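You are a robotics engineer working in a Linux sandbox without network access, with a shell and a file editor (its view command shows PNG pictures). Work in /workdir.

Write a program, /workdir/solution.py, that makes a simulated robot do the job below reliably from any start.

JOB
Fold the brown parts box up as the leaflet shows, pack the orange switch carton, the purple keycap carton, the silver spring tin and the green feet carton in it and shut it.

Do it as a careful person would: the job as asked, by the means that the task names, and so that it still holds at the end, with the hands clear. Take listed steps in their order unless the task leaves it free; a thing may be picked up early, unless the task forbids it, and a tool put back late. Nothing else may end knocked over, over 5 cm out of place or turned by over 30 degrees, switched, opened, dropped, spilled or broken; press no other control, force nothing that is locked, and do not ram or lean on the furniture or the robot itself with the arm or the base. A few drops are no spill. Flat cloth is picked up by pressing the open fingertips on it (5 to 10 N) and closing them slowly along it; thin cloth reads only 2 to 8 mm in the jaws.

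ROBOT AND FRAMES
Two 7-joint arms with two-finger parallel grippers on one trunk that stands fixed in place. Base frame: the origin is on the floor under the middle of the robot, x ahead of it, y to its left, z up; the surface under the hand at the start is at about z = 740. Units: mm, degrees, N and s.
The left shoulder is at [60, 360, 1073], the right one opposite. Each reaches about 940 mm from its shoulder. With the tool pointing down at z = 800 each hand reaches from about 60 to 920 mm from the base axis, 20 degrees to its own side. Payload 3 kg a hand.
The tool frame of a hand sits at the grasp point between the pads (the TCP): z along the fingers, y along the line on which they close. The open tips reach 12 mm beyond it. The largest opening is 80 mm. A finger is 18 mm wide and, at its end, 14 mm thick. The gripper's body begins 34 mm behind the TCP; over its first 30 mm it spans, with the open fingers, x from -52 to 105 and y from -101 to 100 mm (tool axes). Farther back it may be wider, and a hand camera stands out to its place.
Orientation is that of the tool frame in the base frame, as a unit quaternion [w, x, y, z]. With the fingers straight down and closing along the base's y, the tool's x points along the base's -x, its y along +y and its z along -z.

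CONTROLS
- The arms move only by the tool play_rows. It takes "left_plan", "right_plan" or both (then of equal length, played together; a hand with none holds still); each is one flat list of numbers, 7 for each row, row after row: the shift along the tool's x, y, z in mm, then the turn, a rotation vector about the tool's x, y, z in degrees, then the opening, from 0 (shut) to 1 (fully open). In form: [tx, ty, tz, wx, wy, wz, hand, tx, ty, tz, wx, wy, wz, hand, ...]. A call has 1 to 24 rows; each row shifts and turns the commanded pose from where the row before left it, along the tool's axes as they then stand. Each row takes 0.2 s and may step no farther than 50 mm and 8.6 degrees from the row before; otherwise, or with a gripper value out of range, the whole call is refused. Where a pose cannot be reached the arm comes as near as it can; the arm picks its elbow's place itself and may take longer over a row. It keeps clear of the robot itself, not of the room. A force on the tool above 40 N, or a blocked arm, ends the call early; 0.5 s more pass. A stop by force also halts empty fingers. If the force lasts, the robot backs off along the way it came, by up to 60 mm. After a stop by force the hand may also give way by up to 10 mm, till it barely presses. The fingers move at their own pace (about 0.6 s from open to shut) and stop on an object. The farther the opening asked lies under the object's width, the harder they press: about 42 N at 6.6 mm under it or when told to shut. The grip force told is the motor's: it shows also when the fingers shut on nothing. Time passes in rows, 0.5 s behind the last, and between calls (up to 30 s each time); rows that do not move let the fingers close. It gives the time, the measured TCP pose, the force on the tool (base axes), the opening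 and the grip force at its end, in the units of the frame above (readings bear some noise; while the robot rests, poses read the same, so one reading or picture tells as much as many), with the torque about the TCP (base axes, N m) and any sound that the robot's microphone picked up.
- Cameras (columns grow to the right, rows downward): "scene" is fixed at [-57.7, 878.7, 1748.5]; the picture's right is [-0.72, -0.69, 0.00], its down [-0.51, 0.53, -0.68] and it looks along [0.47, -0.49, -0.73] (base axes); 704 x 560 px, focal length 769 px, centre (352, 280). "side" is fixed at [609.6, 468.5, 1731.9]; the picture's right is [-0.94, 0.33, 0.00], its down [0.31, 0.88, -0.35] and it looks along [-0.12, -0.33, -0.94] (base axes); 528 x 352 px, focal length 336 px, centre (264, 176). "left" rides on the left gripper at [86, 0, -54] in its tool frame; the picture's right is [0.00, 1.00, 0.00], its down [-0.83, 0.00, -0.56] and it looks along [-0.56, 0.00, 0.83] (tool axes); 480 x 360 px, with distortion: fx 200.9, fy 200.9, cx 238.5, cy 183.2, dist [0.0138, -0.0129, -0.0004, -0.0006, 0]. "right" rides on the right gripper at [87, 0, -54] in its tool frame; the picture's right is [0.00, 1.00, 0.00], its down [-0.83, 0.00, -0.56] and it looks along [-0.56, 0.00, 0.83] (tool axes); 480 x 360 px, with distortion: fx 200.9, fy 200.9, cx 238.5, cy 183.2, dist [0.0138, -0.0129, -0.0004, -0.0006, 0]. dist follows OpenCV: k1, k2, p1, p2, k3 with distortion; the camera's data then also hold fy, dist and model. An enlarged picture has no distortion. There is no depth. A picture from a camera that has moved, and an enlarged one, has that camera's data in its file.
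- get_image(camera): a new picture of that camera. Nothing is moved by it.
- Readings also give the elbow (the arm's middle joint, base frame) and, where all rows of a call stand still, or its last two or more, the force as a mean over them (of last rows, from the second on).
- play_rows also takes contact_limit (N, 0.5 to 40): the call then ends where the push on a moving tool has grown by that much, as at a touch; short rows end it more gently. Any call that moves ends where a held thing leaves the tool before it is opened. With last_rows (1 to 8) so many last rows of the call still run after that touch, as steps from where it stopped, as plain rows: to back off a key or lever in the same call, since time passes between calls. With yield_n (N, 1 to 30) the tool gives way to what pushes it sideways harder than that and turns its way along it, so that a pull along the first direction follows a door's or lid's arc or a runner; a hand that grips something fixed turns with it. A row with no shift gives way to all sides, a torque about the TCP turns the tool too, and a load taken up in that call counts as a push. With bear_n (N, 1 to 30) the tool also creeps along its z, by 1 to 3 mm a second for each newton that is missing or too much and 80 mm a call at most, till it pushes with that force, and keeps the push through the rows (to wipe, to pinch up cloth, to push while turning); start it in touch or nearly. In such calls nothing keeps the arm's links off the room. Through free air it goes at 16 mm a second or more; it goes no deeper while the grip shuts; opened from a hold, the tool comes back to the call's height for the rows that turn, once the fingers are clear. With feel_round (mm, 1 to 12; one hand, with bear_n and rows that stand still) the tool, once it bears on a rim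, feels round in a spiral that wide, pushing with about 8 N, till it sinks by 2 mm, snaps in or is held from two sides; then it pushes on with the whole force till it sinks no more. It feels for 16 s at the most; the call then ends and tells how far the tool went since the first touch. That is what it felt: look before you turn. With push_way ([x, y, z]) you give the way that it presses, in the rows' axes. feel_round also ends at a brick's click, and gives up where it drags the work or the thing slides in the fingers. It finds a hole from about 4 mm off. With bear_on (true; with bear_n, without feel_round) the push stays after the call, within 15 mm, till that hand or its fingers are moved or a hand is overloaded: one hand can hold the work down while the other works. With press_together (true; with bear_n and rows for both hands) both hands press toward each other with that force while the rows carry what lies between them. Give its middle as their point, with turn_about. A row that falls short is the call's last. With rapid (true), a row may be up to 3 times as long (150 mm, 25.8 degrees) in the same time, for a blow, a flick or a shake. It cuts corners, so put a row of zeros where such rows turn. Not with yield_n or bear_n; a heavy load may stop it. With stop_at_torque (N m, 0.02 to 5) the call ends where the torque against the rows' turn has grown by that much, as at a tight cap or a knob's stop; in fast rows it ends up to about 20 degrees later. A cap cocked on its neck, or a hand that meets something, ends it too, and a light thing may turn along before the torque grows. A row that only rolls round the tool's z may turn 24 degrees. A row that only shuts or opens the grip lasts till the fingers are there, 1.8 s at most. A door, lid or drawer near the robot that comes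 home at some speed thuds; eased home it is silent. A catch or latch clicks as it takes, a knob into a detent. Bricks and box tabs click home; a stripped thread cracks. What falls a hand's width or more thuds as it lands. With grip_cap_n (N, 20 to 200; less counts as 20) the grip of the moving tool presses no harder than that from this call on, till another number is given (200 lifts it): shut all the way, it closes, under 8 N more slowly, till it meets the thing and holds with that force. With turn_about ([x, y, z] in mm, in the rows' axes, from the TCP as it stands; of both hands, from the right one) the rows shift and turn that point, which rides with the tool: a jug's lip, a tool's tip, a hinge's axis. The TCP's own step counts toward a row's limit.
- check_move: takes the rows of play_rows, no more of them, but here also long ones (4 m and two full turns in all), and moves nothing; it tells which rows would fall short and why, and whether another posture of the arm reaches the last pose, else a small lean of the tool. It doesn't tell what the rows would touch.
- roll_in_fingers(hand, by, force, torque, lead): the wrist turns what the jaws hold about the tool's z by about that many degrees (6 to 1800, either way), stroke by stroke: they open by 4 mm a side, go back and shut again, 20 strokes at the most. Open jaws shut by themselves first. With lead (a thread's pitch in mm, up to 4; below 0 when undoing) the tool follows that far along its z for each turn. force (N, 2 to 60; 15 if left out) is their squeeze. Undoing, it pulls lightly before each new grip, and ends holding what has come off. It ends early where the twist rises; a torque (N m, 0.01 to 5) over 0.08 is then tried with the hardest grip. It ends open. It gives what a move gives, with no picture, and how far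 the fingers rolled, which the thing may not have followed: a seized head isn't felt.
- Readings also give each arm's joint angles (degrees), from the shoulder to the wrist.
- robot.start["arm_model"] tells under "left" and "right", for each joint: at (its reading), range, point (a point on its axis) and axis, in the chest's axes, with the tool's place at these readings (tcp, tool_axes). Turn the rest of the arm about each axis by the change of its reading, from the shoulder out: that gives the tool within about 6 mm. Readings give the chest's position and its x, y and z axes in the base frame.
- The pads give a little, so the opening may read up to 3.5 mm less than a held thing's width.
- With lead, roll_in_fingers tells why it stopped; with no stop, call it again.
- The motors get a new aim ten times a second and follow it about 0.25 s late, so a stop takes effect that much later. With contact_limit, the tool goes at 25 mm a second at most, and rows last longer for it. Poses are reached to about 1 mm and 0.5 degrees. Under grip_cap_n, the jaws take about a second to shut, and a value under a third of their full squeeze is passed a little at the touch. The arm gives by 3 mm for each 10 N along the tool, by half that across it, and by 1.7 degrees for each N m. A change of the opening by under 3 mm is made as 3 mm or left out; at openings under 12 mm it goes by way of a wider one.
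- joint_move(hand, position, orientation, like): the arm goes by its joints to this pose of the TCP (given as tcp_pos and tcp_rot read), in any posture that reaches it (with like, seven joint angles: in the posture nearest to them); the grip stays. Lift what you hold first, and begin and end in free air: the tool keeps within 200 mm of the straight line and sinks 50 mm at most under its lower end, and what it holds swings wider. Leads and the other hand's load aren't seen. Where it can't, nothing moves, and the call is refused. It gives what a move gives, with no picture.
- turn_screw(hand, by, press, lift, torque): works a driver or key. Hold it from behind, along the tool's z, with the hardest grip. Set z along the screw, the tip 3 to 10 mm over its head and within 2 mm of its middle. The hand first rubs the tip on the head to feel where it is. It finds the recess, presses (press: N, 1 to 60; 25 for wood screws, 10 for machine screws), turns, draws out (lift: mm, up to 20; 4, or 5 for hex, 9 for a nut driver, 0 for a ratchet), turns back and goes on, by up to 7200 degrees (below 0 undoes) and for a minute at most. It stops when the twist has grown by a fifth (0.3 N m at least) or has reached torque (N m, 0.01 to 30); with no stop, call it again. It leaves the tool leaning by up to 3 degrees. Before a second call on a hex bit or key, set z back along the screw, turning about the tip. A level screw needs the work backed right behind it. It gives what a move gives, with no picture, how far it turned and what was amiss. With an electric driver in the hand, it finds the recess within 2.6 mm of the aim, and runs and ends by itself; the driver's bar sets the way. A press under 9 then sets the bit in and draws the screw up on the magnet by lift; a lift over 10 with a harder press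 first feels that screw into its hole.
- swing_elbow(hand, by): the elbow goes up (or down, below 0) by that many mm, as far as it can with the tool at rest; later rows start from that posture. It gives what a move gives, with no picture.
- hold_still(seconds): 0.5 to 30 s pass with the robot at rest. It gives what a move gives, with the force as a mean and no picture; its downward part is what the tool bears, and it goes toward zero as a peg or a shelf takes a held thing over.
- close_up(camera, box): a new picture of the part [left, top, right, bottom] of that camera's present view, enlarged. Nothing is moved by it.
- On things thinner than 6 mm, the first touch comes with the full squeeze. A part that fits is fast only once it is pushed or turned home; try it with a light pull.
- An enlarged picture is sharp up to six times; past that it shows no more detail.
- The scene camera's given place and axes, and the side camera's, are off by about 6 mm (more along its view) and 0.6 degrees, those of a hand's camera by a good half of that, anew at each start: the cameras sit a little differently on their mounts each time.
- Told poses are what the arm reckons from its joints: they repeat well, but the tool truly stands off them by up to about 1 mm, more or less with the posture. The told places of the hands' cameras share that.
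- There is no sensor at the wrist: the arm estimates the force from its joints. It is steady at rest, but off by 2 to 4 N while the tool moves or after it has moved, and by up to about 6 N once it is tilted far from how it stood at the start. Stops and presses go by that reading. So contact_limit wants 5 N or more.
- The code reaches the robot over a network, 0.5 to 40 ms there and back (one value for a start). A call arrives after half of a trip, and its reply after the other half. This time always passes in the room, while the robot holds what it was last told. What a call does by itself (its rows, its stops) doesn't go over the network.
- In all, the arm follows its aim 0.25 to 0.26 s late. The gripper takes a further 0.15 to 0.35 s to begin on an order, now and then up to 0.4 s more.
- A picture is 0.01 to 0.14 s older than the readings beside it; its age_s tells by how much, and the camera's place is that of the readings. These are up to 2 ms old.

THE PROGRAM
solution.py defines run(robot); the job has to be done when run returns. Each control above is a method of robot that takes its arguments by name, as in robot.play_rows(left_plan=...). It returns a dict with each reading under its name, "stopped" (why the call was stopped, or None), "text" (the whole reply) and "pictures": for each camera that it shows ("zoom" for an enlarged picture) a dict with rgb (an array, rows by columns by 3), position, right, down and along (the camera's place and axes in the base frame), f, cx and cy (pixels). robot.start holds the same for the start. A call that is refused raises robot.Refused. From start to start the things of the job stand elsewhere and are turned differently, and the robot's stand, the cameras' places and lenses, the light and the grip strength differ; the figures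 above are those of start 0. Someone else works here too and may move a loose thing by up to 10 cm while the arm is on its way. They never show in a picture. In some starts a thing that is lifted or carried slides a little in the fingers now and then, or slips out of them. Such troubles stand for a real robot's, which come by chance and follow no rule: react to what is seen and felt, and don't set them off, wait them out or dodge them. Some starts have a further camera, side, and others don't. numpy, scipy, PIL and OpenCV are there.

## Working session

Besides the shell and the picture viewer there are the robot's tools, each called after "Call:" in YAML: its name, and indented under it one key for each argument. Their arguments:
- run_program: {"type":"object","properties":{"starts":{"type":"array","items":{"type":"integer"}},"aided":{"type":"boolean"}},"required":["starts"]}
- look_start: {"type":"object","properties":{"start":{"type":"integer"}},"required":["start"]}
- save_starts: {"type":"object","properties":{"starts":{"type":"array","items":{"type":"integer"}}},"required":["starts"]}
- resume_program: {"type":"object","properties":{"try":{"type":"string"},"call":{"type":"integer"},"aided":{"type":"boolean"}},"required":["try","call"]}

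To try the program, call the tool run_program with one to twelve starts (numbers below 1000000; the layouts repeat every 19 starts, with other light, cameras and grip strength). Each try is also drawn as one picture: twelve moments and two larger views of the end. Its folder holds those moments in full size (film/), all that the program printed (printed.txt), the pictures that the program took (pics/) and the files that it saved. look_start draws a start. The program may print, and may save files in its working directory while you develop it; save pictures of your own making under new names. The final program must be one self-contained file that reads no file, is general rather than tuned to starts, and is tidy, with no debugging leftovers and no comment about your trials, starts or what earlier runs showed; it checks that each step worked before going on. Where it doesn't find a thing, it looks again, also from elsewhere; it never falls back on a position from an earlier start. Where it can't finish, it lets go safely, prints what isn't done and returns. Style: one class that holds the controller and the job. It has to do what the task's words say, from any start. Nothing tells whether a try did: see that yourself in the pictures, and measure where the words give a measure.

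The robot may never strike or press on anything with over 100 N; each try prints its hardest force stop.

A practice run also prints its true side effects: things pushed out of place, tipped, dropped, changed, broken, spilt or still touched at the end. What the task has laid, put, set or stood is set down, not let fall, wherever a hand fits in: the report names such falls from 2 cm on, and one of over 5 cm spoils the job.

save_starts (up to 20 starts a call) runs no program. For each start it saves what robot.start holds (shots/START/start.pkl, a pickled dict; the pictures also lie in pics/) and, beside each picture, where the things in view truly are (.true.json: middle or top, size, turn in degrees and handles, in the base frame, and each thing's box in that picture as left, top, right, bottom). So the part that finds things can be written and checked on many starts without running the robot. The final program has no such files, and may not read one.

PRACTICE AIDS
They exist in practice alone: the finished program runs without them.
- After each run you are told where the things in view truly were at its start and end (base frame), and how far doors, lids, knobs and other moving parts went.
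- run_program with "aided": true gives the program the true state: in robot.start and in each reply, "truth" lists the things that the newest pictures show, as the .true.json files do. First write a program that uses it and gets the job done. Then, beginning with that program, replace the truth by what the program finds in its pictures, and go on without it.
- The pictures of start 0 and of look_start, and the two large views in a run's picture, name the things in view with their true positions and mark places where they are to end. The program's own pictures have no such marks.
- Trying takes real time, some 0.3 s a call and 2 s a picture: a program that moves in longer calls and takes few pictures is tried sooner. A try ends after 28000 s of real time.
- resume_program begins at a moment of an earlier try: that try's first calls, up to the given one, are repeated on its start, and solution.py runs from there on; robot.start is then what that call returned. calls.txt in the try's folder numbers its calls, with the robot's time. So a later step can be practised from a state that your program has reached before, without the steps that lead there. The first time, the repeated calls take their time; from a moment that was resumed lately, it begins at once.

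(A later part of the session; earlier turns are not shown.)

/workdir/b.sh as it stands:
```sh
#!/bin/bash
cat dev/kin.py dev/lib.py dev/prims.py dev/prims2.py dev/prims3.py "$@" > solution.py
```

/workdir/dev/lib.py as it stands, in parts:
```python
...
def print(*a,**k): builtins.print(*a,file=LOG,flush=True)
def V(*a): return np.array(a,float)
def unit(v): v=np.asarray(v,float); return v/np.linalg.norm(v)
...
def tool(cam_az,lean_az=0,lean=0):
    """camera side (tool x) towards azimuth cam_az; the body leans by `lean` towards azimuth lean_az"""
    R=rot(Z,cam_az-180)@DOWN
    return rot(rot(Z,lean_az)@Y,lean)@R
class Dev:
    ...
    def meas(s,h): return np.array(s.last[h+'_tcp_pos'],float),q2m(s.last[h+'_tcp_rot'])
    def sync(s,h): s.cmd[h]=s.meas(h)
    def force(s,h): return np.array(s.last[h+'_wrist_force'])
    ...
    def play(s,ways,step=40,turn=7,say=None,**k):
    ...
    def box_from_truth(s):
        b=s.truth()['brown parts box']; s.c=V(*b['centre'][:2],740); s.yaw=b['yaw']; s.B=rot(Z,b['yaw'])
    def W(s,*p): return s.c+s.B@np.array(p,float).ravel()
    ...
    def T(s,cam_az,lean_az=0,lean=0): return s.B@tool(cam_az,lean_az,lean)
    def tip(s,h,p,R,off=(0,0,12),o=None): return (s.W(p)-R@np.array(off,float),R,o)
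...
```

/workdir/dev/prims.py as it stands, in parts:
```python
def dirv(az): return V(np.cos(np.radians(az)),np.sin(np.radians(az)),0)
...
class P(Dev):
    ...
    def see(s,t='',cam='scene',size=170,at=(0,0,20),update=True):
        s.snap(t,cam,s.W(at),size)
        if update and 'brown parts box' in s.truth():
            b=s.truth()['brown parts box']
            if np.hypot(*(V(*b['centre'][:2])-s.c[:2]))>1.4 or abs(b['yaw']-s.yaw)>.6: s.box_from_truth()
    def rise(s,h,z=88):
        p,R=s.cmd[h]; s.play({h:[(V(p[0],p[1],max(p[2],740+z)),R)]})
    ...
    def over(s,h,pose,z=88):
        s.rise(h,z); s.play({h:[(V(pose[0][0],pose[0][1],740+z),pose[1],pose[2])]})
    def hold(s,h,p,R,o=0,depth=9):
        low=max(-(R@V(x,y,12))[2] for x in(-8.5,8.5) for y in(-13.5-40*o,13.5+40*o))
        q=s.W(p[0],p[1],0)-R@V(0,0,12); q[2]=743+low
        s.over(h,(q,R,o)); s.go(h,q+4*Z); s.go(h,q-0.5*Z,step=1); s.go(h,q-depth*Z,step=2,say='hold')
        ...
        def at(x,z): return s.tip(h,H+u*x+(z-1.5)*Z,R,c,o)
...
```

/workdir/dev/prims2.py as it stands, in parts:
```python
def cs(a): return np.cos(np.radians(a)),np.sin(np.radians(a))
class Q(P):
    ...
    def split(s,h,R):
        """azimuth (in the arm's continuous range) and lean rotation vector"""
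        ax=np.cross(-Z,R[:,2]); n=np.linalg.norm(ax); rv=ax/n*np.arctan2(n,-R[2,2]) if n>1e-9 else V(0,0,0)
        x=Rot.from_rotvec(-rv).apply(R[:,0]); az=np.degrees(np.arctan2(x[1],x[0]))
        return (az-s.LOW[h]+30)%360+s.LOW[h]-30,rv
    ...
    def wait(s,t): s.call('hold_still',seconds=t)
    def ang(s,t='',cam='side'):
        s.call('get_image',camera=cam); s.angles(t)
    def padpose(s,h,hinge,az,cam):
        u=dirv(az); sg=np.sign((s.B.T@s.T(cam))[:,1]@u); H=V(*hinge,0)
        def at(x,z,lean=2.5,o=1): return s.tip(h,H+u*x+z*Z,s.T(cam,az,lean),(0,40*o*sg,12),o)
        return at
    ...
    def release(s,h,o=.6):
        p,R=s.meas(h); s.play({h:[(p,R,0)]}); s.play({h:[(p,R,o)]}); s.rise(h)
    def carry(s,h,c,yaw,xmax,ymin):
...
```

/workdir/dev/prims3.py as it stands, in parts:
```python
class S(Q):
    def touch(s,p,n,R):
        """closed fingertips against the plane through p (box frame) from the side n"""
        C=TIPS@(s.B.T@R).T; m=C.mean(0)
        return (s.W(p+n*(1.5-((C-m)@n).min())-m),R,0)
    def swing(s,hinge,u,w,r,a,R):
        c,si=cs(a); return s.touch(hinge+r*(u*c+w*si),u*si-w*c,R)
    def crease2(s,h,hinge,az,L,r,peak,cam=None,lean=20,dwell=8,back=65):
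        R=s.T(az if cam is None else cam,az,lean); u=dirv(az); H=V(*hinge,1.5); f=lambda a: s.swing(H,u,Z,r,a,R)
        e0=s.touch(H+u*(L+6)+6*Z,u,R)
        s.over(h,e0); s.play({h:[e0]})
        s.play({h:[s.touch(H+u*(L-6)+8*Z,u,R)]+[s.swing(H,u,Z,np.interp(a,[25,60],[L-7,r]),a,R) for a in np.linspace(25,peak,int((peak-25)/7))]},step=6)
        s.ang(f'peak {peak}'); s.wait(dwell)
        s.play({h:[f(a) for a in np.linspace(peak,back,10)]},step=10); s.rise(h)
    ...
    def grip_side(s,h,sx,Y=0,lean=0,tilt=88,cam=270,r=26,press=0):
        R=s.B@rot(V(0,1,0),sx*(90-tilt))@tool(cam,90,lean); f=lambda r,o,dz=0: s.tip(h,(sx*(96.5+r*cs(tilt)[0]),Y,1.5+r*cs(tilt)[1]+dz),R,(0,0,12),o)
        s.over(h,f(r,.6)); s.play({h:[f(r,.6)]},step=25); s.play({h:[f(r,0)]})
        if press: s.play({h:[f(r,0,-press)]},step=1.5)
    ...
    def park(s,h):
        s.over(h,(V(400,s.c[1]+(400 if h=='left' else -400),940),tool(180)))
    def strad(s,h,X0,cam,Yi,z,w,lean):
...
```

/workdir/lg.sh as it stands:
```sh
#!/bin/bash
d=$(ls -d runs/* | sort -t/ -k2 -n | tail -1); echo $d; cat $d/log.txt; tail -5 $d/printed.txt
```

Call:
resume_program:
  try: "040_start4"
  call: 189
  aided: true

```text
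start 4: the program crashed; ended at 540 s after 78 calls; force stops 0; side effects: parts box lid is still touched; picture: runs/042_start4/film.png
truly, at the start (base frame, mm): brown parts box middle [554.0, 134.0, 741.0], turned -78.0 degrees; orange switch carton middle [437.0, -211.0, 754.0], turned 50.0 degrees; brown parts box inside top [556.0, 134.0, 743.0], turned -78.0 degrees; purple keycap carton middle [558.0, -193.0, 753.0], turned 43.0 degrees; silver spring tin middle [490.0, -266.0, 753.0], turned 47.0 degrees; green feet carton middle [505.0, -137.0, 753.0], turned 53.0 degrees; teal t-shirt middle [529.0, -536.0, 786.0], its own corners (two of the hem, then the upper outer ends) [[627.0, -579.0, 742.0], [595.0, -560.0, 741.0], [626.0, -496.0, 770.0], [625.0, -510.0, 744.0]], the middle of its top edge [470.0, -515.0, 819.0], 12% lying open; brown parts box left back ear middle [614.0, 270.0, 741.0], turned to 0.0 degrees (shut 90.0, open 0.0); brown parts box left lid wing middle [699.0, 276.0, 741.0], turned to 0.0 degrees (shut 90.0, open 0.0); brown parts box back wall middle [639.0, 151.0, 741.0], turned to -0.0 degrees (shut 90.0, open 0.0); brown parts box lid middle [718.0, 167.0, 741.0], turned to -0.0 degrees (shut 90.0, open 0.0); blue order tray middle [496.0, -204.0, 746.0], turned 47.0 degrees; brown parts box left side middle [530.0, 253.0, 741.0], turned to 0.0 degrees (shut 90.0, open 0.0); brown parts box lid flap middle [793.0, 183.0, 741.0], turned to 0.0 degrees (shut 90.0, open 0.0); brown parts box right lid wing middle [743.0, 60.0, 741.0], turned to 0.0 degrees (shut 90.0, open 0.0); brown parts box right back ear middle [663.0, 33.0, 741.0], turned to 0.0 degrees (shut 90.0, open 0.0)
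truly, at the end (base frame, mm): brown parts box middle [468.0, 206.0, 742.0], turned -90.0 degrees; brown parts box inside top [469.0, 206.0, 743.0], turned -90.0 degrees; purple keycap carton middle [558.0, -193.0, 753.0], turned 43.0 degrees; silver spring tin middle [490.0, -266.0, 753.0], turned 47.0 degrees; brown parts box left lid wing middle [638.0, 299.0, 759.0], turned to 89.7 degrees (shut 90.0, open 0.0); brown parts box lid middle [635.0, 207.0, 741.0], turned to 0.1 degrees (shut 90.0, open 0.0); brown parts box right lid wing middle [638.0, 98.0, 749.0], turned to 25.6 degrees (shut 90.0, open 0.0); brown parts box lid flap middle [711.0, 207.0, 741.0], turned to 0.2 degrees (shut 90.0, open 0.0); brown parts box back wall middle [554.0, 206.0, 742.0], turned to -0.1 degrees (shut 90.0, open 0.0); brown parts box left back ear middle [528.0, 276.0, 767.0], turned to 84.8 degrees (shut 90.0, open 0.0); brown parts box right back ear middle [528.0, 137.0, 767.0], turned to 84.7 degrees (shut 90.0, open 0.0); brown parts box left side middle [468.0, 304.0, 766.0], turned to 88.7 degrees (shut 90.0, open 0.0); brown parts box right side middle [468.0, 109.0, 766.0], turned to 88.7 degrees (shut 90.0, open 0.0); brown parts box left front ear middle [409.0, 274.0, 767.0], turned to 89.6 degrees (shut 90.0, open 0.0); brown parts box inner wall middle [413.0, 206.0, 768.0], turned to 100.1 degrees (shut 90.0, open 0.0); brown parts box wall top middle [409.0, 206.0, 791.0], turned to 78.9 degrees (shut 90.0, open 0.0)
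truly, parts that move: brown parts box left back ear turns from 90 (shut) to 0 (open) degrees: 0 at the start, 0 to 85 on the way, 84.8 at the end; brown parts box left lid wing turns from 90 (shut) to 0 (open) degrees: 0 at the start, 0 to 150.6 on the way, 89.7 at the end; brown parts box back wall turns from 90 (shut) to 0 (open) degrees: -0 at the start, -0.2 to 0.1 on the way, -0.1 at the end; brown parts box lid turns from 90 (shut) to 0 (open) degrees: -0 at the start, -0 to 0.1 on the way, 0.1 at the end; brown parts box left side turns from 90 (shut) to 0 (open) degrees: 0 at the start, 0 to 88.8 on the way, 88.7 at the end; brown parts box lid flap turns from 90 (shut) to 0 (open) degrees: 0 at the start, 0 to 0.2 on the way, 0.2 at the end; brown parts box right lid wing turns from 90 (shut) to 0 (open) degrees: 0 at the start, 0 to 57.6 on the way, 25.6 at the end; brown parts box right back ear turns from 90 (shut) to 0 (open) degrees: 0 at the start, 0 to 84.9 on the way, 84.7 at the end
Traceback (most recent call last):
  File "solution.py", line 374, in run
    wing('left',-1,150,(.5,8,30,30)); wing('right',1,155,(20,))
                                      ~~~~^^^^^^^^^^^^^^^^^^^^^
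  File "solution.py", line 370, in wing
    for t in dwell: d.crease2(h,(sx*92,182),az,40.5,30,peak,dwell=t); d.ang(f'rest {t}')
                    ~~~~~~~~~^^^^^^^^^^^^^^^^^^^^^^^^^^^^^^^^^^^^^^^
  File "solution.py", line 294, in crease2
    s.over(h,e0); s.play({h:[e0]})
    ~~~~~~^^^^^^
  File "solution.py", line 238, in over
    def over(s,h,pose,z=88): s.play({h:s.route(h,pose,z)},step=46,turn=8.2)
                             ~~~~~~^^^^^^^^^^^^^^^^^^^^^^^^^^^^^^^^^^^^^^^^
  File "solution.py", line 168, in play
    r=super().play(ways,**k)
  File "solution.py", line 101, in play
    if 'out of reach' in key: print('   SHORT',key[:5],r[key]); raise RuntimeError('short')
                                                                ^^^^^^^^^^^^^^^^^^^^^^^^^^^
RuntimeError: short
```

```bash
cd /workdir; ./lg.sh | cut -c1-150
```

```text
runs/042_start4
#3 grip r p [433.9 195.7 776.6] err [-0.9 -0.3 -0.4] 0.3 loc [  0.3 -59.1  36.6] Fl [-0.5 -0.9  4.4] w 9.4 q [ 21  56  41  94 -47  48  -8]
#11 moved ANG [466.0, 203.0, 742.0] -90.0 0 bw=-0
#15 hold r p [646.7 132.4 756.8] err [-1.3  0.5 10. ] 0.4 loc [ 70.6 180.7  16.8] Fl [ 2.8 -7.  21.1] w 48.0 q [  8  72  43  72 -41  43 -37]
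#19 OFF l p [647.8 296.6 754.6] err [-0.2  5.   1.2] 0.7 loc [-93.6 181.8  14.6] Fl [-8.6 -2.6  0.1] w 80.0 q [ 32  42 -24 114  36  32 -19]
#19 preload zc=0.7 e=5.0 F0 -2.9 F 8.6
#20 OFF l p [647.9 287.9 779.5] err [-0.1  4.8  2. ] 0.7 loc [-84.9 181.9  39.5] Fl [-8.2 -1.2 -1.4] w 80.0 q [ 34  39 -26 115  34  34 -16]
#20 top1 r=36.0 8.2
#22 stroke1 ANG [467.0, 203.0, 742.0] -90.0 0 bw=-0 llw=14 lid=0 lf=0 rlw=0
   #23 GAP 11
   #24 GAP 8
#24 top2 0.0
#26 raised ANG [467.0, 203.0, 742.0] -90.0 0 bw=-0 llw=29 lid=0 lf=0 rlw=0
#30 peak 150 ANG [467.0, 203.0, 742.0] -90.0 0 bw=-0 llw=149 lid=0 lf=0 rlw=1
#34 rest 0.5 ANG [467.0, 203.0, 742.0] -90.0 0 bw=-0 llw=80 lid=0 lf=0 rlw=1
#38 peak 150 ANG [467.0, 203.0, 742.0] -90.0 0 bw=-0 llw=150 lid=0 lf=0 rlw=1
#42 rest 8 ANG [467.0, 203.0, 742.0] -90.0 0 bw=-0 llw=90 lid=0 lf=0 rlw=1
#46 peak 150 ANG [467.0, 203.0, 742.0] -90.0 0 bw=-0 llw=150 lid=0 lf=0 rlw=1
#50 rest 30 ANG [467.0, 203.0, 742.0] -90.0 0 bw=-0 llw=90 lid=0 lf=0 rlw=1
#54 peak 150 ANG [467.0, 203.0, 742.0] -90.0 0 bw=-0 llw=150 lid=0 lf=0 rlw=1
#58 rest 30 ANG [467.0, 203.0, 742.0] -90.0 0 bw=-0 llw=90 lid=0 lf=0 rlw=1
#62 done ANG [466.0, 203.0, 742.0] -90.0 0 bw=-0 llw=90 lid=0 lf=0 rlw=1
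#66 hold l p [648.2 274.3 756.7] err [0.2 0.2 9.9] 0.4 loc [-71.3 182.2  16.7] Fl [ 0.7 -7.1 17.1] w 48.0 q [  11   39   -4  114   35   30 -113]
#70 preload zc=0.5 e=3.5 F0 -1.0 F 8.9
#71 top1 r=34.4 9.7
#73 stroke1 ANG [467.0, 207.0, 742.0] -90.0 0 bw=-0 llw=90 lid=0 lf=0 rlw=12
   #75 GAP 11
#75 top2 1.7
#77 raised ANG [468.0, 206.0, 742.0] -90.0 0 bw=-0 llw=90 lid=0 lf=0 rlw=26
   SHORT right row 2 (row 2: the arm would meet the other arm; short by 4.0 mm and 7.0 degrees)
    r=super().play(ways,**k)
  File "solution.py", line 101, in play
    if 'out of reach' in key: print('   SHORT',key[:5],r[key]); raise RuntimeError('short')
                                                                ^^^^^^^^^^^^^^^^^^^^^^^^^^^
RuntimeError: short
```

```bash
cd /workdir
cat >> dev/prims3.py <<'E'
    def free(s,h,up=25):
        Dev.play(s,{h:[(s.cmd[h][0]+up*Z,s.cmd[h][1])]*3}); s.sync(h)
    def lidframe(s,a4,a5=0):
        e=lambda a: V(0,*cs(a)); h5=V(0,61.5,1.5)+49*e(a4); return h5,e(a4+a5),e(a4+a5+90)
    def wingpose(s,h,sx,a4,o,up=0,lean0=30,cam=270):
        h5,e,n=s.lidframe(a4); R=s.T(cam,90,lean0-a4); p=h5+72*e+22*n+V(sx*92,0,0)
        q=s.tip(h,p,R,(0,0,8),o); return (q[0]-up*R[:,2],R,o)
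    def flappose(s,h,a4,a5,a6,o,up=0,cam=180,X0=0,r=18):
        h5,e,n=s.lidframe(a4,a5); h6=h5+113*e; a=a4+a5+a6; R=s.T(cam,90,90-a)
        return s.tip(h,h6+(r+up)*V(0,*cs(a))+V(X0,0,0),R,(0,0,12),o)
E
cat > dev/e24.py <<'E'
def run(robot):
    d=S(robot); d.box_from_truth(); d.only=('wing','lid','back wall'); d.open={'left':.6,'right':1}
    h='right'; d.over(h,(d.W(190,182,88),d.cmd[h][1],0)); d.over(h,(d.W(190,182,88),d.T(0,0,20),0))
    d.crease2(h,(92,182),0,40.5,30,156,dwell=6); d.park(h); d.free('left'); d.rise('left'); d.see('wings')
    d.grip_side('right',1,-15,-15,cam=270,press=3)
    h='left'; f=lambda *a: d.wingpose(h,-1,*a)
    d.over(h,f(0,.5,40)); d.play({h:[f(0,.5,40),f(0,.5)]},step=20); d.play({h:[f(0,0)]},say='wing')
    d.play({h:[f(a,0) for a in range(4,66,4)]},say='up'); d.ang('peak',h); d.wait(6); d.play({h:[f(a,0) for a in range(60,38,-4)]}); d.play({h:[f(40,.5)]}); d.play({h:[f(40,.5,50)]}); d.ang('rest',h)
    d.over(h,(d.W(-40,200,230),d.T(180),.6)); d.see('lid up',update=False,size=220)
    f=lambda *a: d.flappose(h,*a)
    d.play({h:[f(40,0,20,.6,50),f(40,0,20,.6)]},step=20); d.play({h:[f(40,0,20,0)]},say='flap'); d.ang('bite',h)
    d.play({h:[f(a,0,20,0) for a in range(40,90,5)]+[f(89,a,20-a/2,0) for a in range(0,31,5)]},say='fwd'); d.see('fwd',update=False,size=220); d.wait(6)
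    d.play({h:[f(89,30-a,5+a/2,0) for a in range(0,13,4)]+[f(a,15,20,0) for a in range(85,39,-5)]}); d.ang('back',h)
    d.play({h:[f(40,10,a,0) for a in range(20,101,5)]},say='turned'); d.see('turned',update=False,size=220); d.wait(6)
    d.play({h:[f(40+k,10+k/2,100-3*k,0) for k in range(0,14,2)]}); d.play({h:[f(52,16,62,.5)]}); d.play({h:[f(52,16,62,.5,50)]}); d.ang('rest',h); d.see('rest',update=False,size=220)
E
./b.sh dev/e24.py; python3 dry.py 468 206 -90 2>&1 | grep -E "dry|Err"; sed -n 1,60p dry.py
```

```text
   dry #33 ['left'] gap 1 bodyz 114 ik 0
   dry #36 ['left'] gap 1 bodyz 150 ik 0
   dry #38 ['left'] gap 4 bodyz 68 ik 0
   dry #41 ['left'] gap 1 bodyz 68 ik 0
   dry #42 ['left'] gap 1 bodyz 133 ik 0
   dry #43 ['left'] gap 2 bodyz 153 ik 0
"""dry run of solution.py on a kinematic fake robot: hand-hand gap, lowest body point, reach"""
import sys,pickle,numpy as np,importlib.util,os
from scipy.spatial.transform import Rotation as Rot
from scipy.spatial import cKDTree
sys.path.insert(0,'dev'); import kin
def q2m(q): return Rot.from_quat([q[1],q[2],q[3],q[0]]).as_matrix()
def m2q(R): x,y,z,w=Rot.from_matrix(R).as_quat(); return [w,x,y,z]
class Fake:
    class Refused(Exception): pass
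    def __init__(s,n,box):
        st=pickle.load(open(f'/workdir/shots/{n}/start.pkl','rb')); s.start=st; s.n=0; s.t=0
        st['truth']=[{'name':'brown parts box','centre':[box[0],box[1],741],'yaw':box[2],'tilt':0}]
        s.P={h:np.array(st[h+'_tcp_pos'],float) for h in('left','right')}; s.R={h:q2m(st[h+'_tcp_rot']) for h in s.P}; s.o={h:1 for h in s.P}
        s.q={h:np.array(st[h+'_joint angles']) for h in s.P}; s.arm={h:kin.Arm(kin.ARM[h]) for h in s.P}
    def reply(s):
        r={'stopped':None,'text':'','truth':[],'pictures':s.start['pictures'],'time':s.t}
        for h in s.P:
            p=s.P[h].copy(); low=(kin.handpts(s.o[h])[:-len(kin.BODY)]@s.R[h].T+p)[:,2].min(); p[2]+=max(0,740.3-low)
            r.update({h+'_tcp_pos':p,h+'_tcp_rot':m2q(s.R[h]),h+'_gripper_width':80*s.o[h],h+'_wrist_force':[0,0,0],h+'_joint angles':s.q[h]})
        return r
    def play_rows(s,left_plan=None,right_plan=None,**k):
        s.n+=1; pl={h:np.array(p).reshape(-1,7) for h,p in(('left',left_plan),('right',right_plan)) if p is not None}
        g=999; zb=999; ik=0; wr=999
        for i in range(len(next(iter(pl.values())))):
            s.t+=.2
            for h,p in pl.items():
                assert np.linalg.norm(p[i,:3])<=50 and np.linalg.norm(p[i,3:6])<=8.6 and 0<=p[i,6]<=1,p[i]
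                s.P[h]=s.P[h]+s.R[h]@p[i,:3]; s.R[h]=s.R[h]@Rot.from_rotvec(np.radians(p[i,3:6])).as_matrix(); s.o[h]=p[i,6]
                s.q[h],e=s.arm[h].ik(s.P[h],s.R[h],s.q[h],20); ik=max(ik,e)
            M=s.reply(); H={h:kin.handpts(s.o[h])@s.R[h].T+M[h+'_tcp_pos'] for h in s.P}
            g=min(g,cKDTree(H['left']).query(H['right'],distance_upper_bound=60)[0].min())
            zb=min([zb]+[H[h][-len(kin.BODY):,2].min()-740 for h in pl])
        s.t+=.5
        if g<15 or zb<15 or ik>1: s.log(f'   dry #{s.n} {list(pl)} gap {g:.0f} bodyz {zb:.0f} ik {ik:.0f}')
        return s.reply()
    def joint_move(s,hand,position,orientation,like=None): s.n+=1; s.P[hand]=np.array(position); s.R[hand]=q2m(orientation); return s.reply()
    def hold_still(s,seconds): s.n+=1; s.t+=seconds+.5; return s.reply()
    def get_image(s,**k): s.n+=1; return s.reply()
    close_up=get_image
os.chdir('/workdir/tmp')
sp=importlib.util.spec_from_file_location('sol','/workdir/solution.py'); m=importlib.util.module_from_spec(sp); sp.loader.exec_module(m)
f=Fake(4,[float(v) for v in sys.argv[1:4]] or (554,134,-78)); f.log=m.print; m.run(f)
print(''.join(l for l in open('log.txt') if 'dry' in l or 'ANG' in l),'time',f.t)
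```

```bash
cd /workdir; cat >> dev/prims3.py <<'E'
    def grip_front(s,h,X0,lean,press=3):
        az=0 if X0>=0 else 180; R=s.T(az,az,lean); f=lambda z,o: s.tip(h,(X0,-58.2,z),R,(0,0,12),o)
        s.over(h,f(27,.5)); s.play({h:[f(27,.5)]},step=25); s.play({h:[f(27,0)]})
        if press: s.play({h:[f(27-press,0)]},step=1.5)
E
sed -i "s/d.grip_side('right',1,-15,-15,cam=270,press=3)/d.grip_front('right',65,15)/; s/d.flappose(h,\*a)/d.flappose(h,*a,X0=-45)/" dev/e24.py; ./b.sh dev/e24.py; python3 dry.py 468 206 -90 2>&1 | grep -E "dry|Err"; tail -2 runs/042_start4/calls.txt
```

```text
266 538.8 s get_image
267 540.2 s play_rows
```

Call:
resume_program:
  try: "042_start4"
  call: 266
  aided: true

```text
start 4: the program crashed; ended at 552 s after 5 calls; force stops 1, the hardest at 40 N; side effects: parts box lid is still touched; parts box right dust is still touched; picture: runs/043_start4/film.png
truly, at the start (base frame, mm): brown parts box middle [554.0, 134.0, 741.0], turned -78.0 degrees; orange switch carton middle [437.0, -211.0, 754.0], turned 50.0 degrees; brown parts box inside top [556.0, 134.0, 743.0], turned -78.0 degrees; purple keycap carton middle [558.0, -193.0, 753.0], turned 43.0 degrees; silver spring tin middle [490.0, -266.0, 753.0], turned 47.0 degrees; green feet carton middle [505.0, -137.0, 753.0], turned 53.0 degrees; teal t-shirt middle [529.0, -536.0, 786.0], its own corners (two of the hem, then the upper outer ends) [[627.0, -579.0, 742.0], [595.0, -560.0, 741.0], [626.0, -496.0, 770.0], [625.0, -510.0, 744.0]], the middle of its top edge [470.0, -515.0, 819.0], 12% lying open; brown parts box left back ear middle [614.0, 270.0, 741.0], turned to 0.0 degrees (shut 90.0, open 0.0); brown parts box left lid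 wing middle [699.0, 276.0, 741.0], turned to 0.0 degrees (shut 90.0, open 0.0); brown parts box back wall middle [639.0, 151.0, 741.0], turned to -0.0 degrees (shut 90.0, open 0.0); brown parts box lid middle [718.0, 167.0, 741.0], turned to -0.0 degrees (shut 90.0, open 0.0); blue order tray middle [496.0, -204.0, 746.0], turned 47.0 degrees; brown parts box left side middle [530.0, 253.0, 741.0], turned to 0.0 degrees (shut 90.0, open 0.0); brown parts box lid flap middle [793.0, 183.0, 741.0], turned to 0.0 degrees (shut 90.0, open 0.0); brown parts box right lid wing middle [743.0, 60.0, 741.0], turned to 0.0 degrees (shut 90.0, open 0.0); brown parts box right back ear middle [663.0, 33.0, 741.0], turned to 0.0 degrees (shut 90.0, open 0.0)
truly, at the end (base frame, mm): brown parts box middle [469.0, 231.0, 752.0], turned -89.0 degrees; brown parts box inside top [471.0, 231.0, 753.0], turned -89.0 degrees; purple keycap carton middle [558.0, -193.0, 753.0], turned 43.0 degrees; silver spring tin middle [490.0, -266.0, 753.0], turned 47.0 degrees; brown parts box right lid wing middle [642.0, 135.0, 777.0], turned to 55.4 degrees (shut 90.0, open 0.0); brown parts box left lid wing middle [637.0, 329.0, 759.0], turned to 89.6 degrees (shut 90.0, open 0.0); brown parts box lid middle [637.0, 235.0, 752.0], turned to -0.2 degrees (shut 90.0, open 0.0); brown parts box lid flap middle [713.0, 237.0, 751.0], turned to 0.2 degrees (shut 90.0, open 0.0); brown parts box back wall middle [556.0, 233.0, 752.0], turned to -0.1 degrees (shut 90.0, open 0.0); brown parts box left back ear middle [528.0, 304.0, 769.0], turned to 84.8 degrees (shut 90.0, open 0.0); brown parts box right back ear middle [532.0, 166.0, 784.0], turned to 84.7 degrees (shut 90.0, open 0.0); brown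 parts box right side middle [472.0, 137.0, 787.0], turned to 88.7 degrees (shut 90.0, open 0.0); brown parts box left side middle [467.0, 330.0, 766.0], turned to 88.7 degrees (shut 90.0, open 0.0); brown parts box left front ear middle [409.0, 299.0, 770.0], turned to 89.6 degrees (shut 90.0, open 0.0); brown parts box inner wall middle [415.0, 232.0, 778.0], turned to 100.1 degrees (shut 90.0, open 0.0); brown parts box wall top middle [411.0, 234.0, 801.0], turned to 78.9 degrees (shut 90.0, open 0.0)
truly, parts that move: brown parts box left back ear turns from 90 (shut) to 0 (open) degrees: 0 at the start, 0 to 85 on the way, 84.8 at the end; brown parts box left lid wing turns from 90 (shut) to 0 (open) degrees: 0 at the start, 0 to 150.6 on the way, 89.6 at the end; brown parts box back wall turns from 90 (shut) to 0 (open) degrees: -0 at the start, -0.2 to -0 on the way, -0.1 at the end; brown parts box lid turns from 90 (shut) to 0 (open) degrees: -0 at the start, -0.2 to 0.1 on the way, -0.2 at the end; brown parts box left side turns from 90 (shut) to 0 (open) degrees: 0 at the start, 0 to 88.8 on the way, 88.7 at the end; brown parts box lid flap turns from 90 (shut) to 0 (open) degrees: 0 at the start, 0 to 0.2 on the way, 0.2 at the end; brown parts box right lid wing turns from 90 (shut) to 0 (open) degrees: 0 at the start, 0 to 57.6 on the way, 55.4 at the end; brown parts box right back ear turns from 90 (shut) to 0 (open) degrees: 0 at the start, 0 to 84.9 on the way, 84.7 at the end
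Traceback (most recent call last):
  File "solution.py", line 380, in run
    d.crease2(h,(92,182),0,40.5,30,156,dwell=6); d.park(h); d.free('left'); d.rise('left'); d.see('wings')
    ~~~~~~~~~^^^^^^^^^^^^^^^^^^^^^^^^^^^^^^^^^^
  File "solution.py", line 295, in crease2
    s.play({h:[s.touch(H+u*(L-6)+8*Z,u,R)]+[s.swing(H,u,Z,np.interp(a,[25,60],[L-7,r]),a,R) for a in np.linspace(25,peak,int((peak-25)/7))]},step=6)
    ~~~~~~^^^^^^^^^^^^^^^^^^^^^^^^^^^^^^^^^^^^^^^^^^^^^^^^^^^^^^^^^^^^^^^^^^^^^^^^^^^^^^^^^^^^^^^^^^^^^^^^^^^^^^^^^^^^^^^^^^^^^^^^^^^^^^^^^^^^^^^^^^
  File "solution.py", line 168, in play
    r=super().play(ways,**k)
  File "solution.py", line 110, in play
    if r['stopped']: raise RuntimeError('stopped')
                     ^^^^^^^^^^^^^^^^^^^^^^^^^^^^^
RuntimeError: stopped
```

```bash
cd /workdir; ./lg.sh | cut -c1-150
```

```text
runs/043_start4
   STOP stopped in row 22 (left hand): the force on the tool passed its limit at 40 N (the readings are from after the
    r=super().play(ways,**k)
  File "solution.py", line 110, in play
    if r['stopped']: raise RuntimeError('stopped')
                     ^^^^^^^^^^^^^^^^^^^^^^^^^^^^^
RuntimeError: stopped
```

```bash
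cd /workdir; ls runs/043_start4/film runs/043_start4/pics; tail -6 runs/043_start4/calls.txt; cat runs/043_start4/printed.txt | head -20 | cut -c1-200
```

```text
runs/043_start4/film:
00_345s.png
01_364s.png
02_364s.png
03_387s.png
04_410s.png
05_410s.png
06_459s.png
07_459s.png
08_499s.png
09_526s.png
10_526s.png
11_552s.png

runs/043_start4/pics:
319_side.json
319_side.png
266 538.8 s get_image
267 540.9 s play_rows
268 544.3 s play_rows
269 545.1 s play_rows
270 546.7 s play_rows
271 551.7 s play_rows
Traceback (most recent call last):
  File "solution.py", line 380, in run
    d.crease2(h,(92,182),0,40.5,30,156,dwell=6); d.park(h); d.free('left'); d.rise('left'); d.see('wings')
    ~~~~~~~~~^^^^^^^^^^^^^^^^^^^^^^^^^^^^^^^^^^
  File "solution.py", line 295, in crease2
    s.play({h:[s.touch(H+u*(L-6)+8*Z,u,R)]+[s.swing(H,u,Z,np.interp(a,[25,60],[L-7,r]),a,R) for a in np.linspace(25,peak,int((peak-25)/7))]},step=6)
    ~~~~~~^^^^^^^^^^^^^^^^^^^^^^^^^^^^^^^^^^^^^^^^^^^^^^^^^^^^^^^^^^^^^^^^^^^^^^^^^^^^^^^^^^^^^^^^^^^^^^^^^^^^^^^^^^^^^^^^^^^^^^^^^^^^^^^^^^^^^^^^^^
  File "solution.py", line 168, in play
    r=super().play(ways,**k)
  File "solution.py", line 110, in play
    if r['stopped']: raise RuntimeError('stopped')
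                     ^^^^^^^^^^^^^^^^^^^^^^^^^^^^^
RuntimeError: stopped
```

View /workdir/runs/043_start4/film.png

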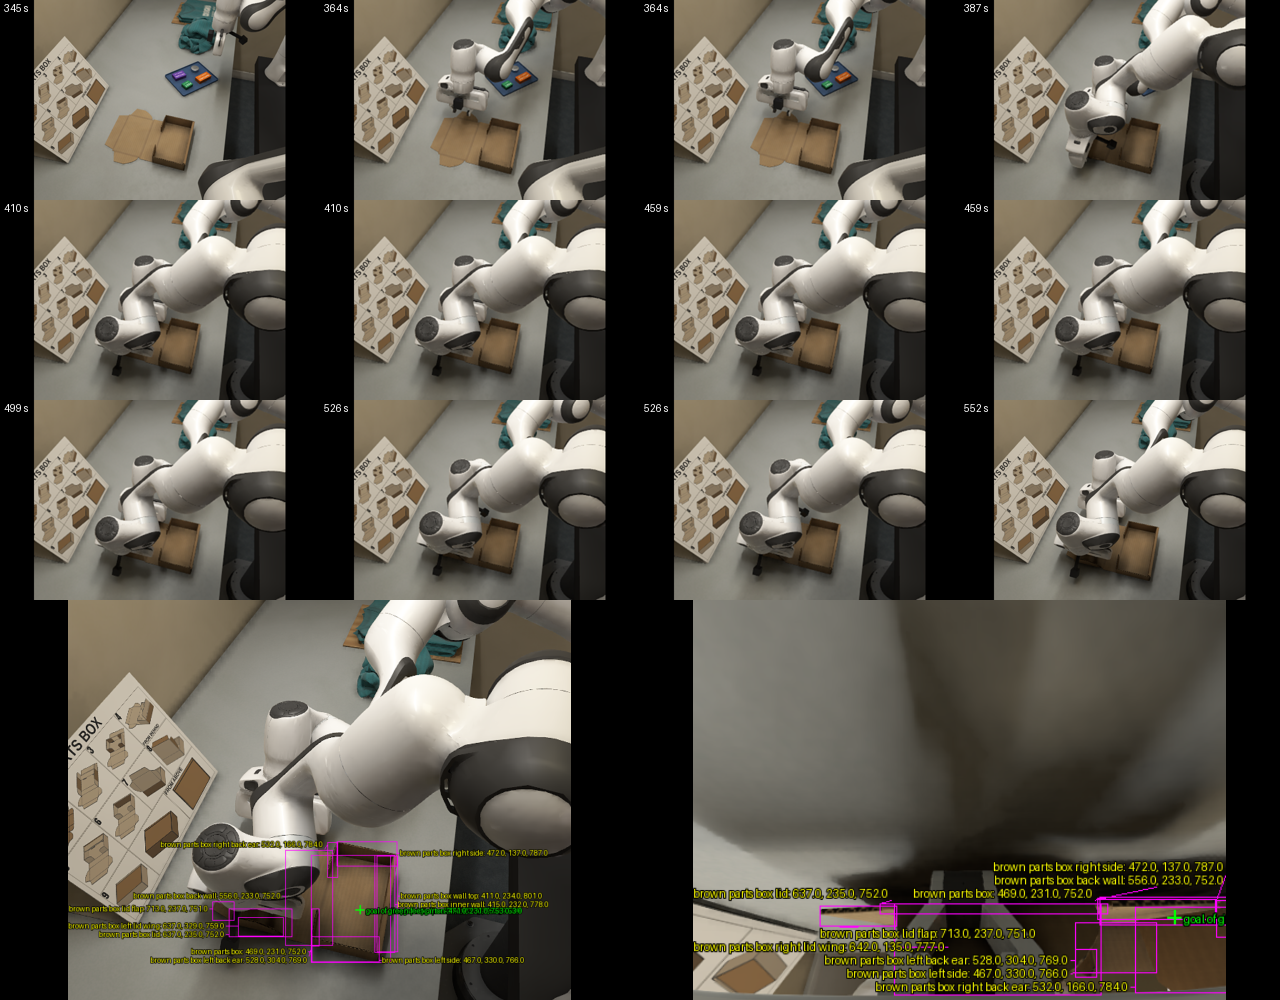

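```bash
cd /workdir; cat >> dev/prims3.py <<'E'
    def raise2(s,h,at,L,pre=5.5,top=80):
        u=unit(at(1,0)[0]-at(0,0)[0])
        s.over(h,at(L+45,0)); s.play({h:[at(L+6,15),at(L+6,5)]}); s.play({h:[at(L+6,-1.5)]},step=1)
        zc=-1.5+s.meas(h)[0][2]-s.cmd[h][0][2]
        s.play({h:[at(L+6,zc-1),at(L-pre+1,zc-1)]},step=1); e=(s.meas(h)[0]-s.cmd[h][0])@u
        print(f'#{s.n} preload zc={zc:.1f} e={e:.1f} F {s.force(h)@u:.1f}')
        r=L-pre+1-np.clip(1.3*(4.8-e),0,4); pt=lambda a,r: (r*cs(a)[0],zc+r*cs(a)[1])
        s.play({h:[at(r,zc-1),at(r,zc-1),at(r,zc+1),at(r,zc+3)]+[at(*pt(a,r)) for a in range(8,41,4)]},step=5); print(f'#{s.n} top1 r={r:.1f} {s.force(h)@u:.1f}')
        o=.55; g=lambda x,z: at(x,z,6,o)
        s.play({h:[at(L+7,30),g(L+7,30),g(L+7,30),g(L+7,8)]},step=8); s.ang('stroke1')
        r=L-pre; s.play({h:[g(L+6,zc+3),g(L,zc+3),g(r,zc+3)]+[g(*pt(a,r)) for a in range(8,top+1,4)]},step=3); print(f'#{s.n} top2 {s.force(h)@u:.1f}'); s.ang('top2'); s.wait(4)
        s.play({h:[g(*pt(a,r+3)) for a in(70,60,50)]+[g(L+5,L*.7)]},step=8)
    def crease3(s,h,hinge,az,L,r,peak,lean=15,dwell=6,back=75):
        R=s.T(az,az,lean); u=dirv(az); H=V(*hinge,1.5); f=lambda a: s.swing(H,u,Z,r,a,R)
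        e0=s.touch(H+u*(L+2)+.4*L*Z,u,R)
        s.over(h,(e0[0]+s.B@u*60,s.cmd[h][1],0)); s.over(h,(e0[0]+s.B@u*60,R,0)); s.play({h:[(e0[0]+s.B@u*10+25*Z,R,0),e0]})
        s.play({h:[f(a) for a in np.linspace(38,peak,int((peak-38)/7))]},step=6)
        s.ang(f'peak {peak}'); s.wait(dwell)
        s.play({h:[f(a) for a in np.linspace(peak,back,10)]},step=10); s.rise(h)
E
python3 - <<'E'
s=open('dev/e24.py').read().split('\n')
s[2:4]=["    h='right'; d.raise2(h,d.padpose(h,(92,182),0,270),40.5); d.ang('raised'); d.over(h,(d.W(190,182,88),d.cmd[h][1],0))",
"    d.free('left'); d.hold('left',(-30,170),d.T(180,180,15),.6,depth=10)",
"    d.crease3(h,(92,186),0,40.5,31,156); d.park(h); d.free('left'); d.rise('left'); d.see('wings')"]
open('dev/e24.py','w').write('\n'.join(s))
E
./b.sh dev/e24.py; python3 dry.py 468 206 -90 2>&1 | grep -E "dry|Err"; sed -n 253,258p runs/042_start4/calls.txt
```

```text
   dry #5 ['right'] gap 6 bodyz 44 ik 0
   dry #6 ['right'] gap 11 bodyz 46 ik 0
   dry #14 ['right'] gap 14 bodyz 112 ik 0
   dry #56 ['left'] gap 999 bodyz 68 ik 74
   dry #59 ['left'] gap 999 bodyz 68 ik 74
253 514.1 s play_rows
254 515.6 s play_rows
255 517.2 s play_rows
256 520.4 s play_rows
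257 521.5 s play_rows
258 523.5 s play_rows
```

Call:
resume_program:
  try: "042_start4"
  call: 255
  aided: true

```text
start 4: the program ran to its end; ended at 643 s after 64 calls; force stops 0; side effects: parts box front is still touched; parts box inner is still touched; picture: runs/044_start4/film.png
truly, at the start (base frame, mm): brown parts box middle [554.0, 134.0, 741.0], turned -78.0 degrees; orange switch carton middle [437.0, -211.0, 754.0], turned 50.0 degrees; brown parts box inside top [556.0, 134.0, 743.0], turned -78.0 degrees; purple keycap carton middle [558.0, -193.0, 753.0], turned 43.0 degrees; silver spring tin middle [490.0, -266.0, 753.0], turned 47.0 degrees; green feet carton middle [505.0, -137.0, 753.0], turned 53.0 degrees; teal t-shirt middle [529.0, -536.0, 786.0], its own corners (two of the hem, then the upper outer ends) [[627.0, -579.0, 742.0], [595.0, -560.0, 741.0], [626.0, -496.0, 770.0], [625.0, -510.0, 744.0]], the middle of its top edge [470.0, -515.0, 819.0], 12% lying open; brown parts box left back ear middle [614.0, 270.0, 741.0], turned to 0.0 degrees (shut 90.0, open 0.0); brown parts box left lid wing middle [699.0, 276.0, 741.0], turned to 0.0 degrees (shut 90.0, open 0.0); brown parts box back wall middle [639.0, 151.0, 741.0], turned to -0.0 degrees (shut 90.0, open 0.0); brown parts box lid middle [718.0, 167.0, 741.0], turned to -0.0 degrees (shut 90.0, open 0.0); blue order tray middle [496.0, -204.0, 746.0], turned 47.0 degrees; brown parts box left side middle [530.0, 253.0, 741.0], turned to 0.0 degrees (shut 90.0, open 0.0); brown parts box lid flap middle [793.0, 183.0, 741.0], turned to 0.0 degrees (shut 90.0, open 0.0); brown parts box right lid wing middle [743.0, 60.0, 741.0], turned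 to 0.0 degrees (shut 90.0, open 0.0); brown parts box right back ear middle [663.0, 33.0, 741.0], turned to 0.0 degrees (shut 90.0, open 0.0)
truly, at the end (base frame, mm): brown parts box middle [469.0, 205.0, 742.0], turned -90.0 degrees; brown parts box inside top [471.0, 205.0, 743.0], turned -90.0 degrees; purple keycap carton middle [558.0, -193.0, 753.0], turned 43.0 degrees; silver spring tin middle [490.0, -266.0, 753.0], turned 47.0 degrees; green feet carton middle [505.0, -137.0, 753.0], turned 53.0 degrees; brown parts box right front ear middle [411.0, 138.0, 767.0], turned to 89.6 degrees (shut 90.0, open 0.0); brown parts box right side middle [469.0, 108.0, 766.0], turned to 88.7 degrees (shut 90.0, open 0.0); brown parts box inner wall middle [414.0, 206.0, 768.0], turned to 102.5 degrees (shut 90.0, open 0.0); brown parts box wall top middle [411.0, 206.0, 791.0], turned to 77.8 degrees (shut 90.0, open 0.0); brown parts box front wall middle [408.0, 206.0, 766.0], turned to 89.7 degrees (shut 90.0, open 0.0); brown parts box right back ear middle [529.0, 135.0, 767.0], turned to 85.8 degrees (shut 90.0, open 0.0); brown parts box left front ear middle [411.0, 274.0, 767.0], turned to 89.6 degrees (shut 90.0, open 0.0); brown parts box back wall middle [553.0, 205.0, 752.0], turned to 25.7 degrees (shut 90.0, open 0.0); brown parts box left lid wing middle [621.0, 297.0, 805.0], turned to 89.7 degrees (shut 90.0, open 0.0); brown parts box left side middle [470.0, 302.0, 766.0], turned to 88.7 degrees (shut 90.0, open 0.0); brown parts box lid middle [626.0, 205.0, 787.0], turned to -0.0 degrees (shut 90.0, open 0.0)
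truly, parts that move: brown parts box left back ear turns from 90 (shut) to 0 (open) degrees: 0 at the start, 0 to 86.9 on the way, 85.8 at the end; brown parts box left lid wing turns from 90 (shut) to 0 (open) degrees: 0 at the start, 0 to 150.6 on the way, 89.7 at the end; brown parts box back wall turns from 90 (shut) to 0 (open) degrees: -0 at the start, -0.2 to 25.7 on the way, 25.7 at the end; brown parts box lid turns from 90 (shut) to 0 (open) degrees: -0 at the start, -0 to 4.6 on the way, -0 at the end; brown parts box left side turns from 90 (shut) to 0 (open) degrees: 0 at the start, 0 to 88.8 on the way, 88.7 at the end; brown parts box lid flap turns from 90 (shut) to 0 (open) degrees: 0 at the start, 0 to 0.2 on the way, 0.2 at the end; brown parts box right lid wing turns from 90 (shut) to 0 (open) degrees: 0 at the start, 0 to 153.7 on the way, 90.5 at the end; brown parts box right back ear turns from 90 (shut) to 0 (open) degrees: 0 at the start, 0 to 86.9 on the way, 85.8 at the end
```

```bash
cd /workdir; ./lg.sh | cut -c1-150
```

```text
runs/044_start4
#4 OFF r p [649.3 110.6 754.3] err [ 1.3 -3.8  0.9] 0.9 loc [ 92.4 183.3  14.3] Fl [ 9.6 -2.5  4.4] w 80.0 q [ 22  66  24  67 -27  51  50]
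#4 preload zc=0.7 e=3.8 F 9.6
#5 OFF r p [650.4 119.3 776.4] err [ 2.4 -4.5 -0.3] 0.8 loc [ 83.7 184.4  36.4] Fl [9.2 1.5 2.7] w 80.0 q [ 22  65  26  66 -28  54  51]
#5 top1 r=34.8 9.2
#7 stroke1 ANG [467.0, 206.0, 742.0] -90.0 0 bw=-0 llw=90 lid=0 lf=0 rlw=11
#9 top2 0.5
#10 top2 ANG [468.0, 206.0, 742.0] -90.0 0 bw=-0 llw=90 lid=0 lf=0 rlw=76
#13 raised ANG [468.0, 206.0, 742.0] -90.0 0 bw=-0 llw=90 lid=0 lf=0 rlw=42
#19 hold l p [635.5 235.3 756.8] err [-0.5 -0.8 10. ] 0.3 loc [-32.3 169.5  16.8] Fl [  0.3 -10.9  23.2] w 48.0 q [  13   38   -2  116   36   28 -111]
#24 peak 156 ANG [468.0, 205.0, 742.0] -90.0 0 bw=-0 llw=90 lid=0 lf=0 rlw=154
#32 wings ANG [468.0, 205.0, 742.0] -90.0 0 bw=-0 llw=90 lid=0 lf=0 rlw=90
#39 wing l p [655.5 296.6 770.9] err [ 1.  -0.4  0.5] 0.4 loc [-91.6 187.5  30.9] Fl [ 1.2 -3.1 -0.4] w 2.7 q [ 25  55 -26  84  23  78  -8]
#40 up l p [560.5 296.9 867.2] err [ 2.2 -0.1  0.7] 0.5 loc [-91.9  92.5 127.2] Fl [ 0.6  0.7 -1. ] w 2.7 q [ -8  19  24 151  36 -27 -24]
#41 peak ANG [469.0, 206.0, 743.0] -90.0 1 llw=91 lid=5 lf=0
#46 rest ANG [469.0, 206.0, 742.0] -90.0 0 llw=90 lid=0
#48 lid up ANG [469.0, 206.0, 742.0] -90.0 0 bw=26 lf=0
#50 flap l p [670.  249.5 871.3] err [ 1.4 -0.5 -0.3] 0.3 loc [-44.5 202.  131.3] Fl [ 1.7 -2.6 -0.6] w 0.0 q [ 27  48 -26  78  21  89 -92]
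#51 bite ANG [469.0, 206.0, 742.0] -90.0 0 llw=90 lid=0 lf=0
#52 fwd l p [459.8 248.8 913.7] err [ 1.  -1.2 -0.5] 0.2 loc [-43.8  -8.2 173.7] Fl [-0.8 -1.5 -1.2] w 0.0 q [  36   -6  -30  154 -115    7   29]
#53 fwd ANG [469.0, 206.0, 742.0] -90.0 0 bw=26
#56 back ANG [470.0, 206.0, 741.0] -90.0 0 llw=90 lid=0 lf=0
#57 turned l p [615.2 249.3 874.1] err [ 1.5 -0.7 -0.5] 0.1 loc [-44.3 147.2 134.1] Fl [ 0.3 -0.9  0.6] w 0.0 q [ -36   25   47  136 -156   39   59]
#58 turned ANG [470.0, 206.0, 741.0] -90.0 0 llw=90 lid=0 lf=0
#63 rest ANG [469.0, 205.0, 741.0] -90.0 0 bw=26 llw=90
#64 rest ANG [469.0, 205.0, 742.0] -90.0 0 bw=26 llw=90
```

```bash
cd /workdir
cat > dev/e25.py <<'E'
def run(robot):
    d=S(robot); d.box_from_truth(); d.only=('wing','lid','back wall'); d.open={'left':.6,'right':0}
    d.park('left'); h='right'; d.grip_front(h,0,0,0); d.carry(h,(520,150),0,9999,-999); d.release(h); d.park(h); d.see('moved')
    d.grip_side('right',1,-25,-25,cam=270,press=3)
    h='left'; f=lambda *a: d.wingpose(h,-1,*a,lean0=35,cam=90)
    d.over(h,f(0,.5,40)); d.play({h:[f(0,.5,40),f(0,.5)]},step=20); d.play({h:[f(0,0)]},say='wing')
    d.play({h:[f(a,0) for a in range(4,81,4)]},say='up'); d.ang('peak','side'); d.wait(6); d.play({h:[f(a,0) for a in range(76,38,-4)]}); d.play({h:[f(40,.5)]}); d.play({h:[f(40,.5,60)]}); d.ang('rest','side')
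    f=lambda *a: d.flappose(h,*a,X0=-20,cam=180)
    d.over(h,f(40,0,15,1,60),z=190); d.ang('lid up','side')
    d.play({h:[f(40,0,15,1,60),f(40,0,15,1)]},step=20); d.play({h:[f(40,0,15,0)]},say='flap'); d.ang('bite','side')
    d.play({h:[f(40,0,a,0) for a in range(20,101,5)]},say='turned'); d.see('turned',update=False,size=220); d.wait(6)
    d.play({h:[f(40+k,0,100-4*k,0) for k in range(0,11,2)]}); d.play({h:[f(50,0,60,.6)]}); d.play({h:[f(50,0,60,.6,50)]}); d.ang('rest','side'); d.park(h); d.see('rest',update=False,size=220)
E
python3 - <<'E'
s=open('/workdir/dev/prims2.py').read()
s=s.replace("def over(s,h,pose,z=88): s.play","def over(s,h,pose,z=88): s.play")
s=open('/workdir/dev/prims3.py').read()
s=s.replace("s.over(h,(V(400,s.c[1]+(400 if h=='left' else -400),940),tool(180)))","s.over(h,(V(420,600 if h=='left' else -200,960),tool(180)))")
open('/workdir/dev/prims3.py','w').write(s)
E
./b.sh dev/e25.py; python3 dry.py 468 206 -90 2>&1 | grep -E "dry|Err"
```

```text
   dry #18 ['left'] gap 999 bodyz 13 ik 0
   dry #19 ['left'] gap 999 bodyz 13 ik 0
```

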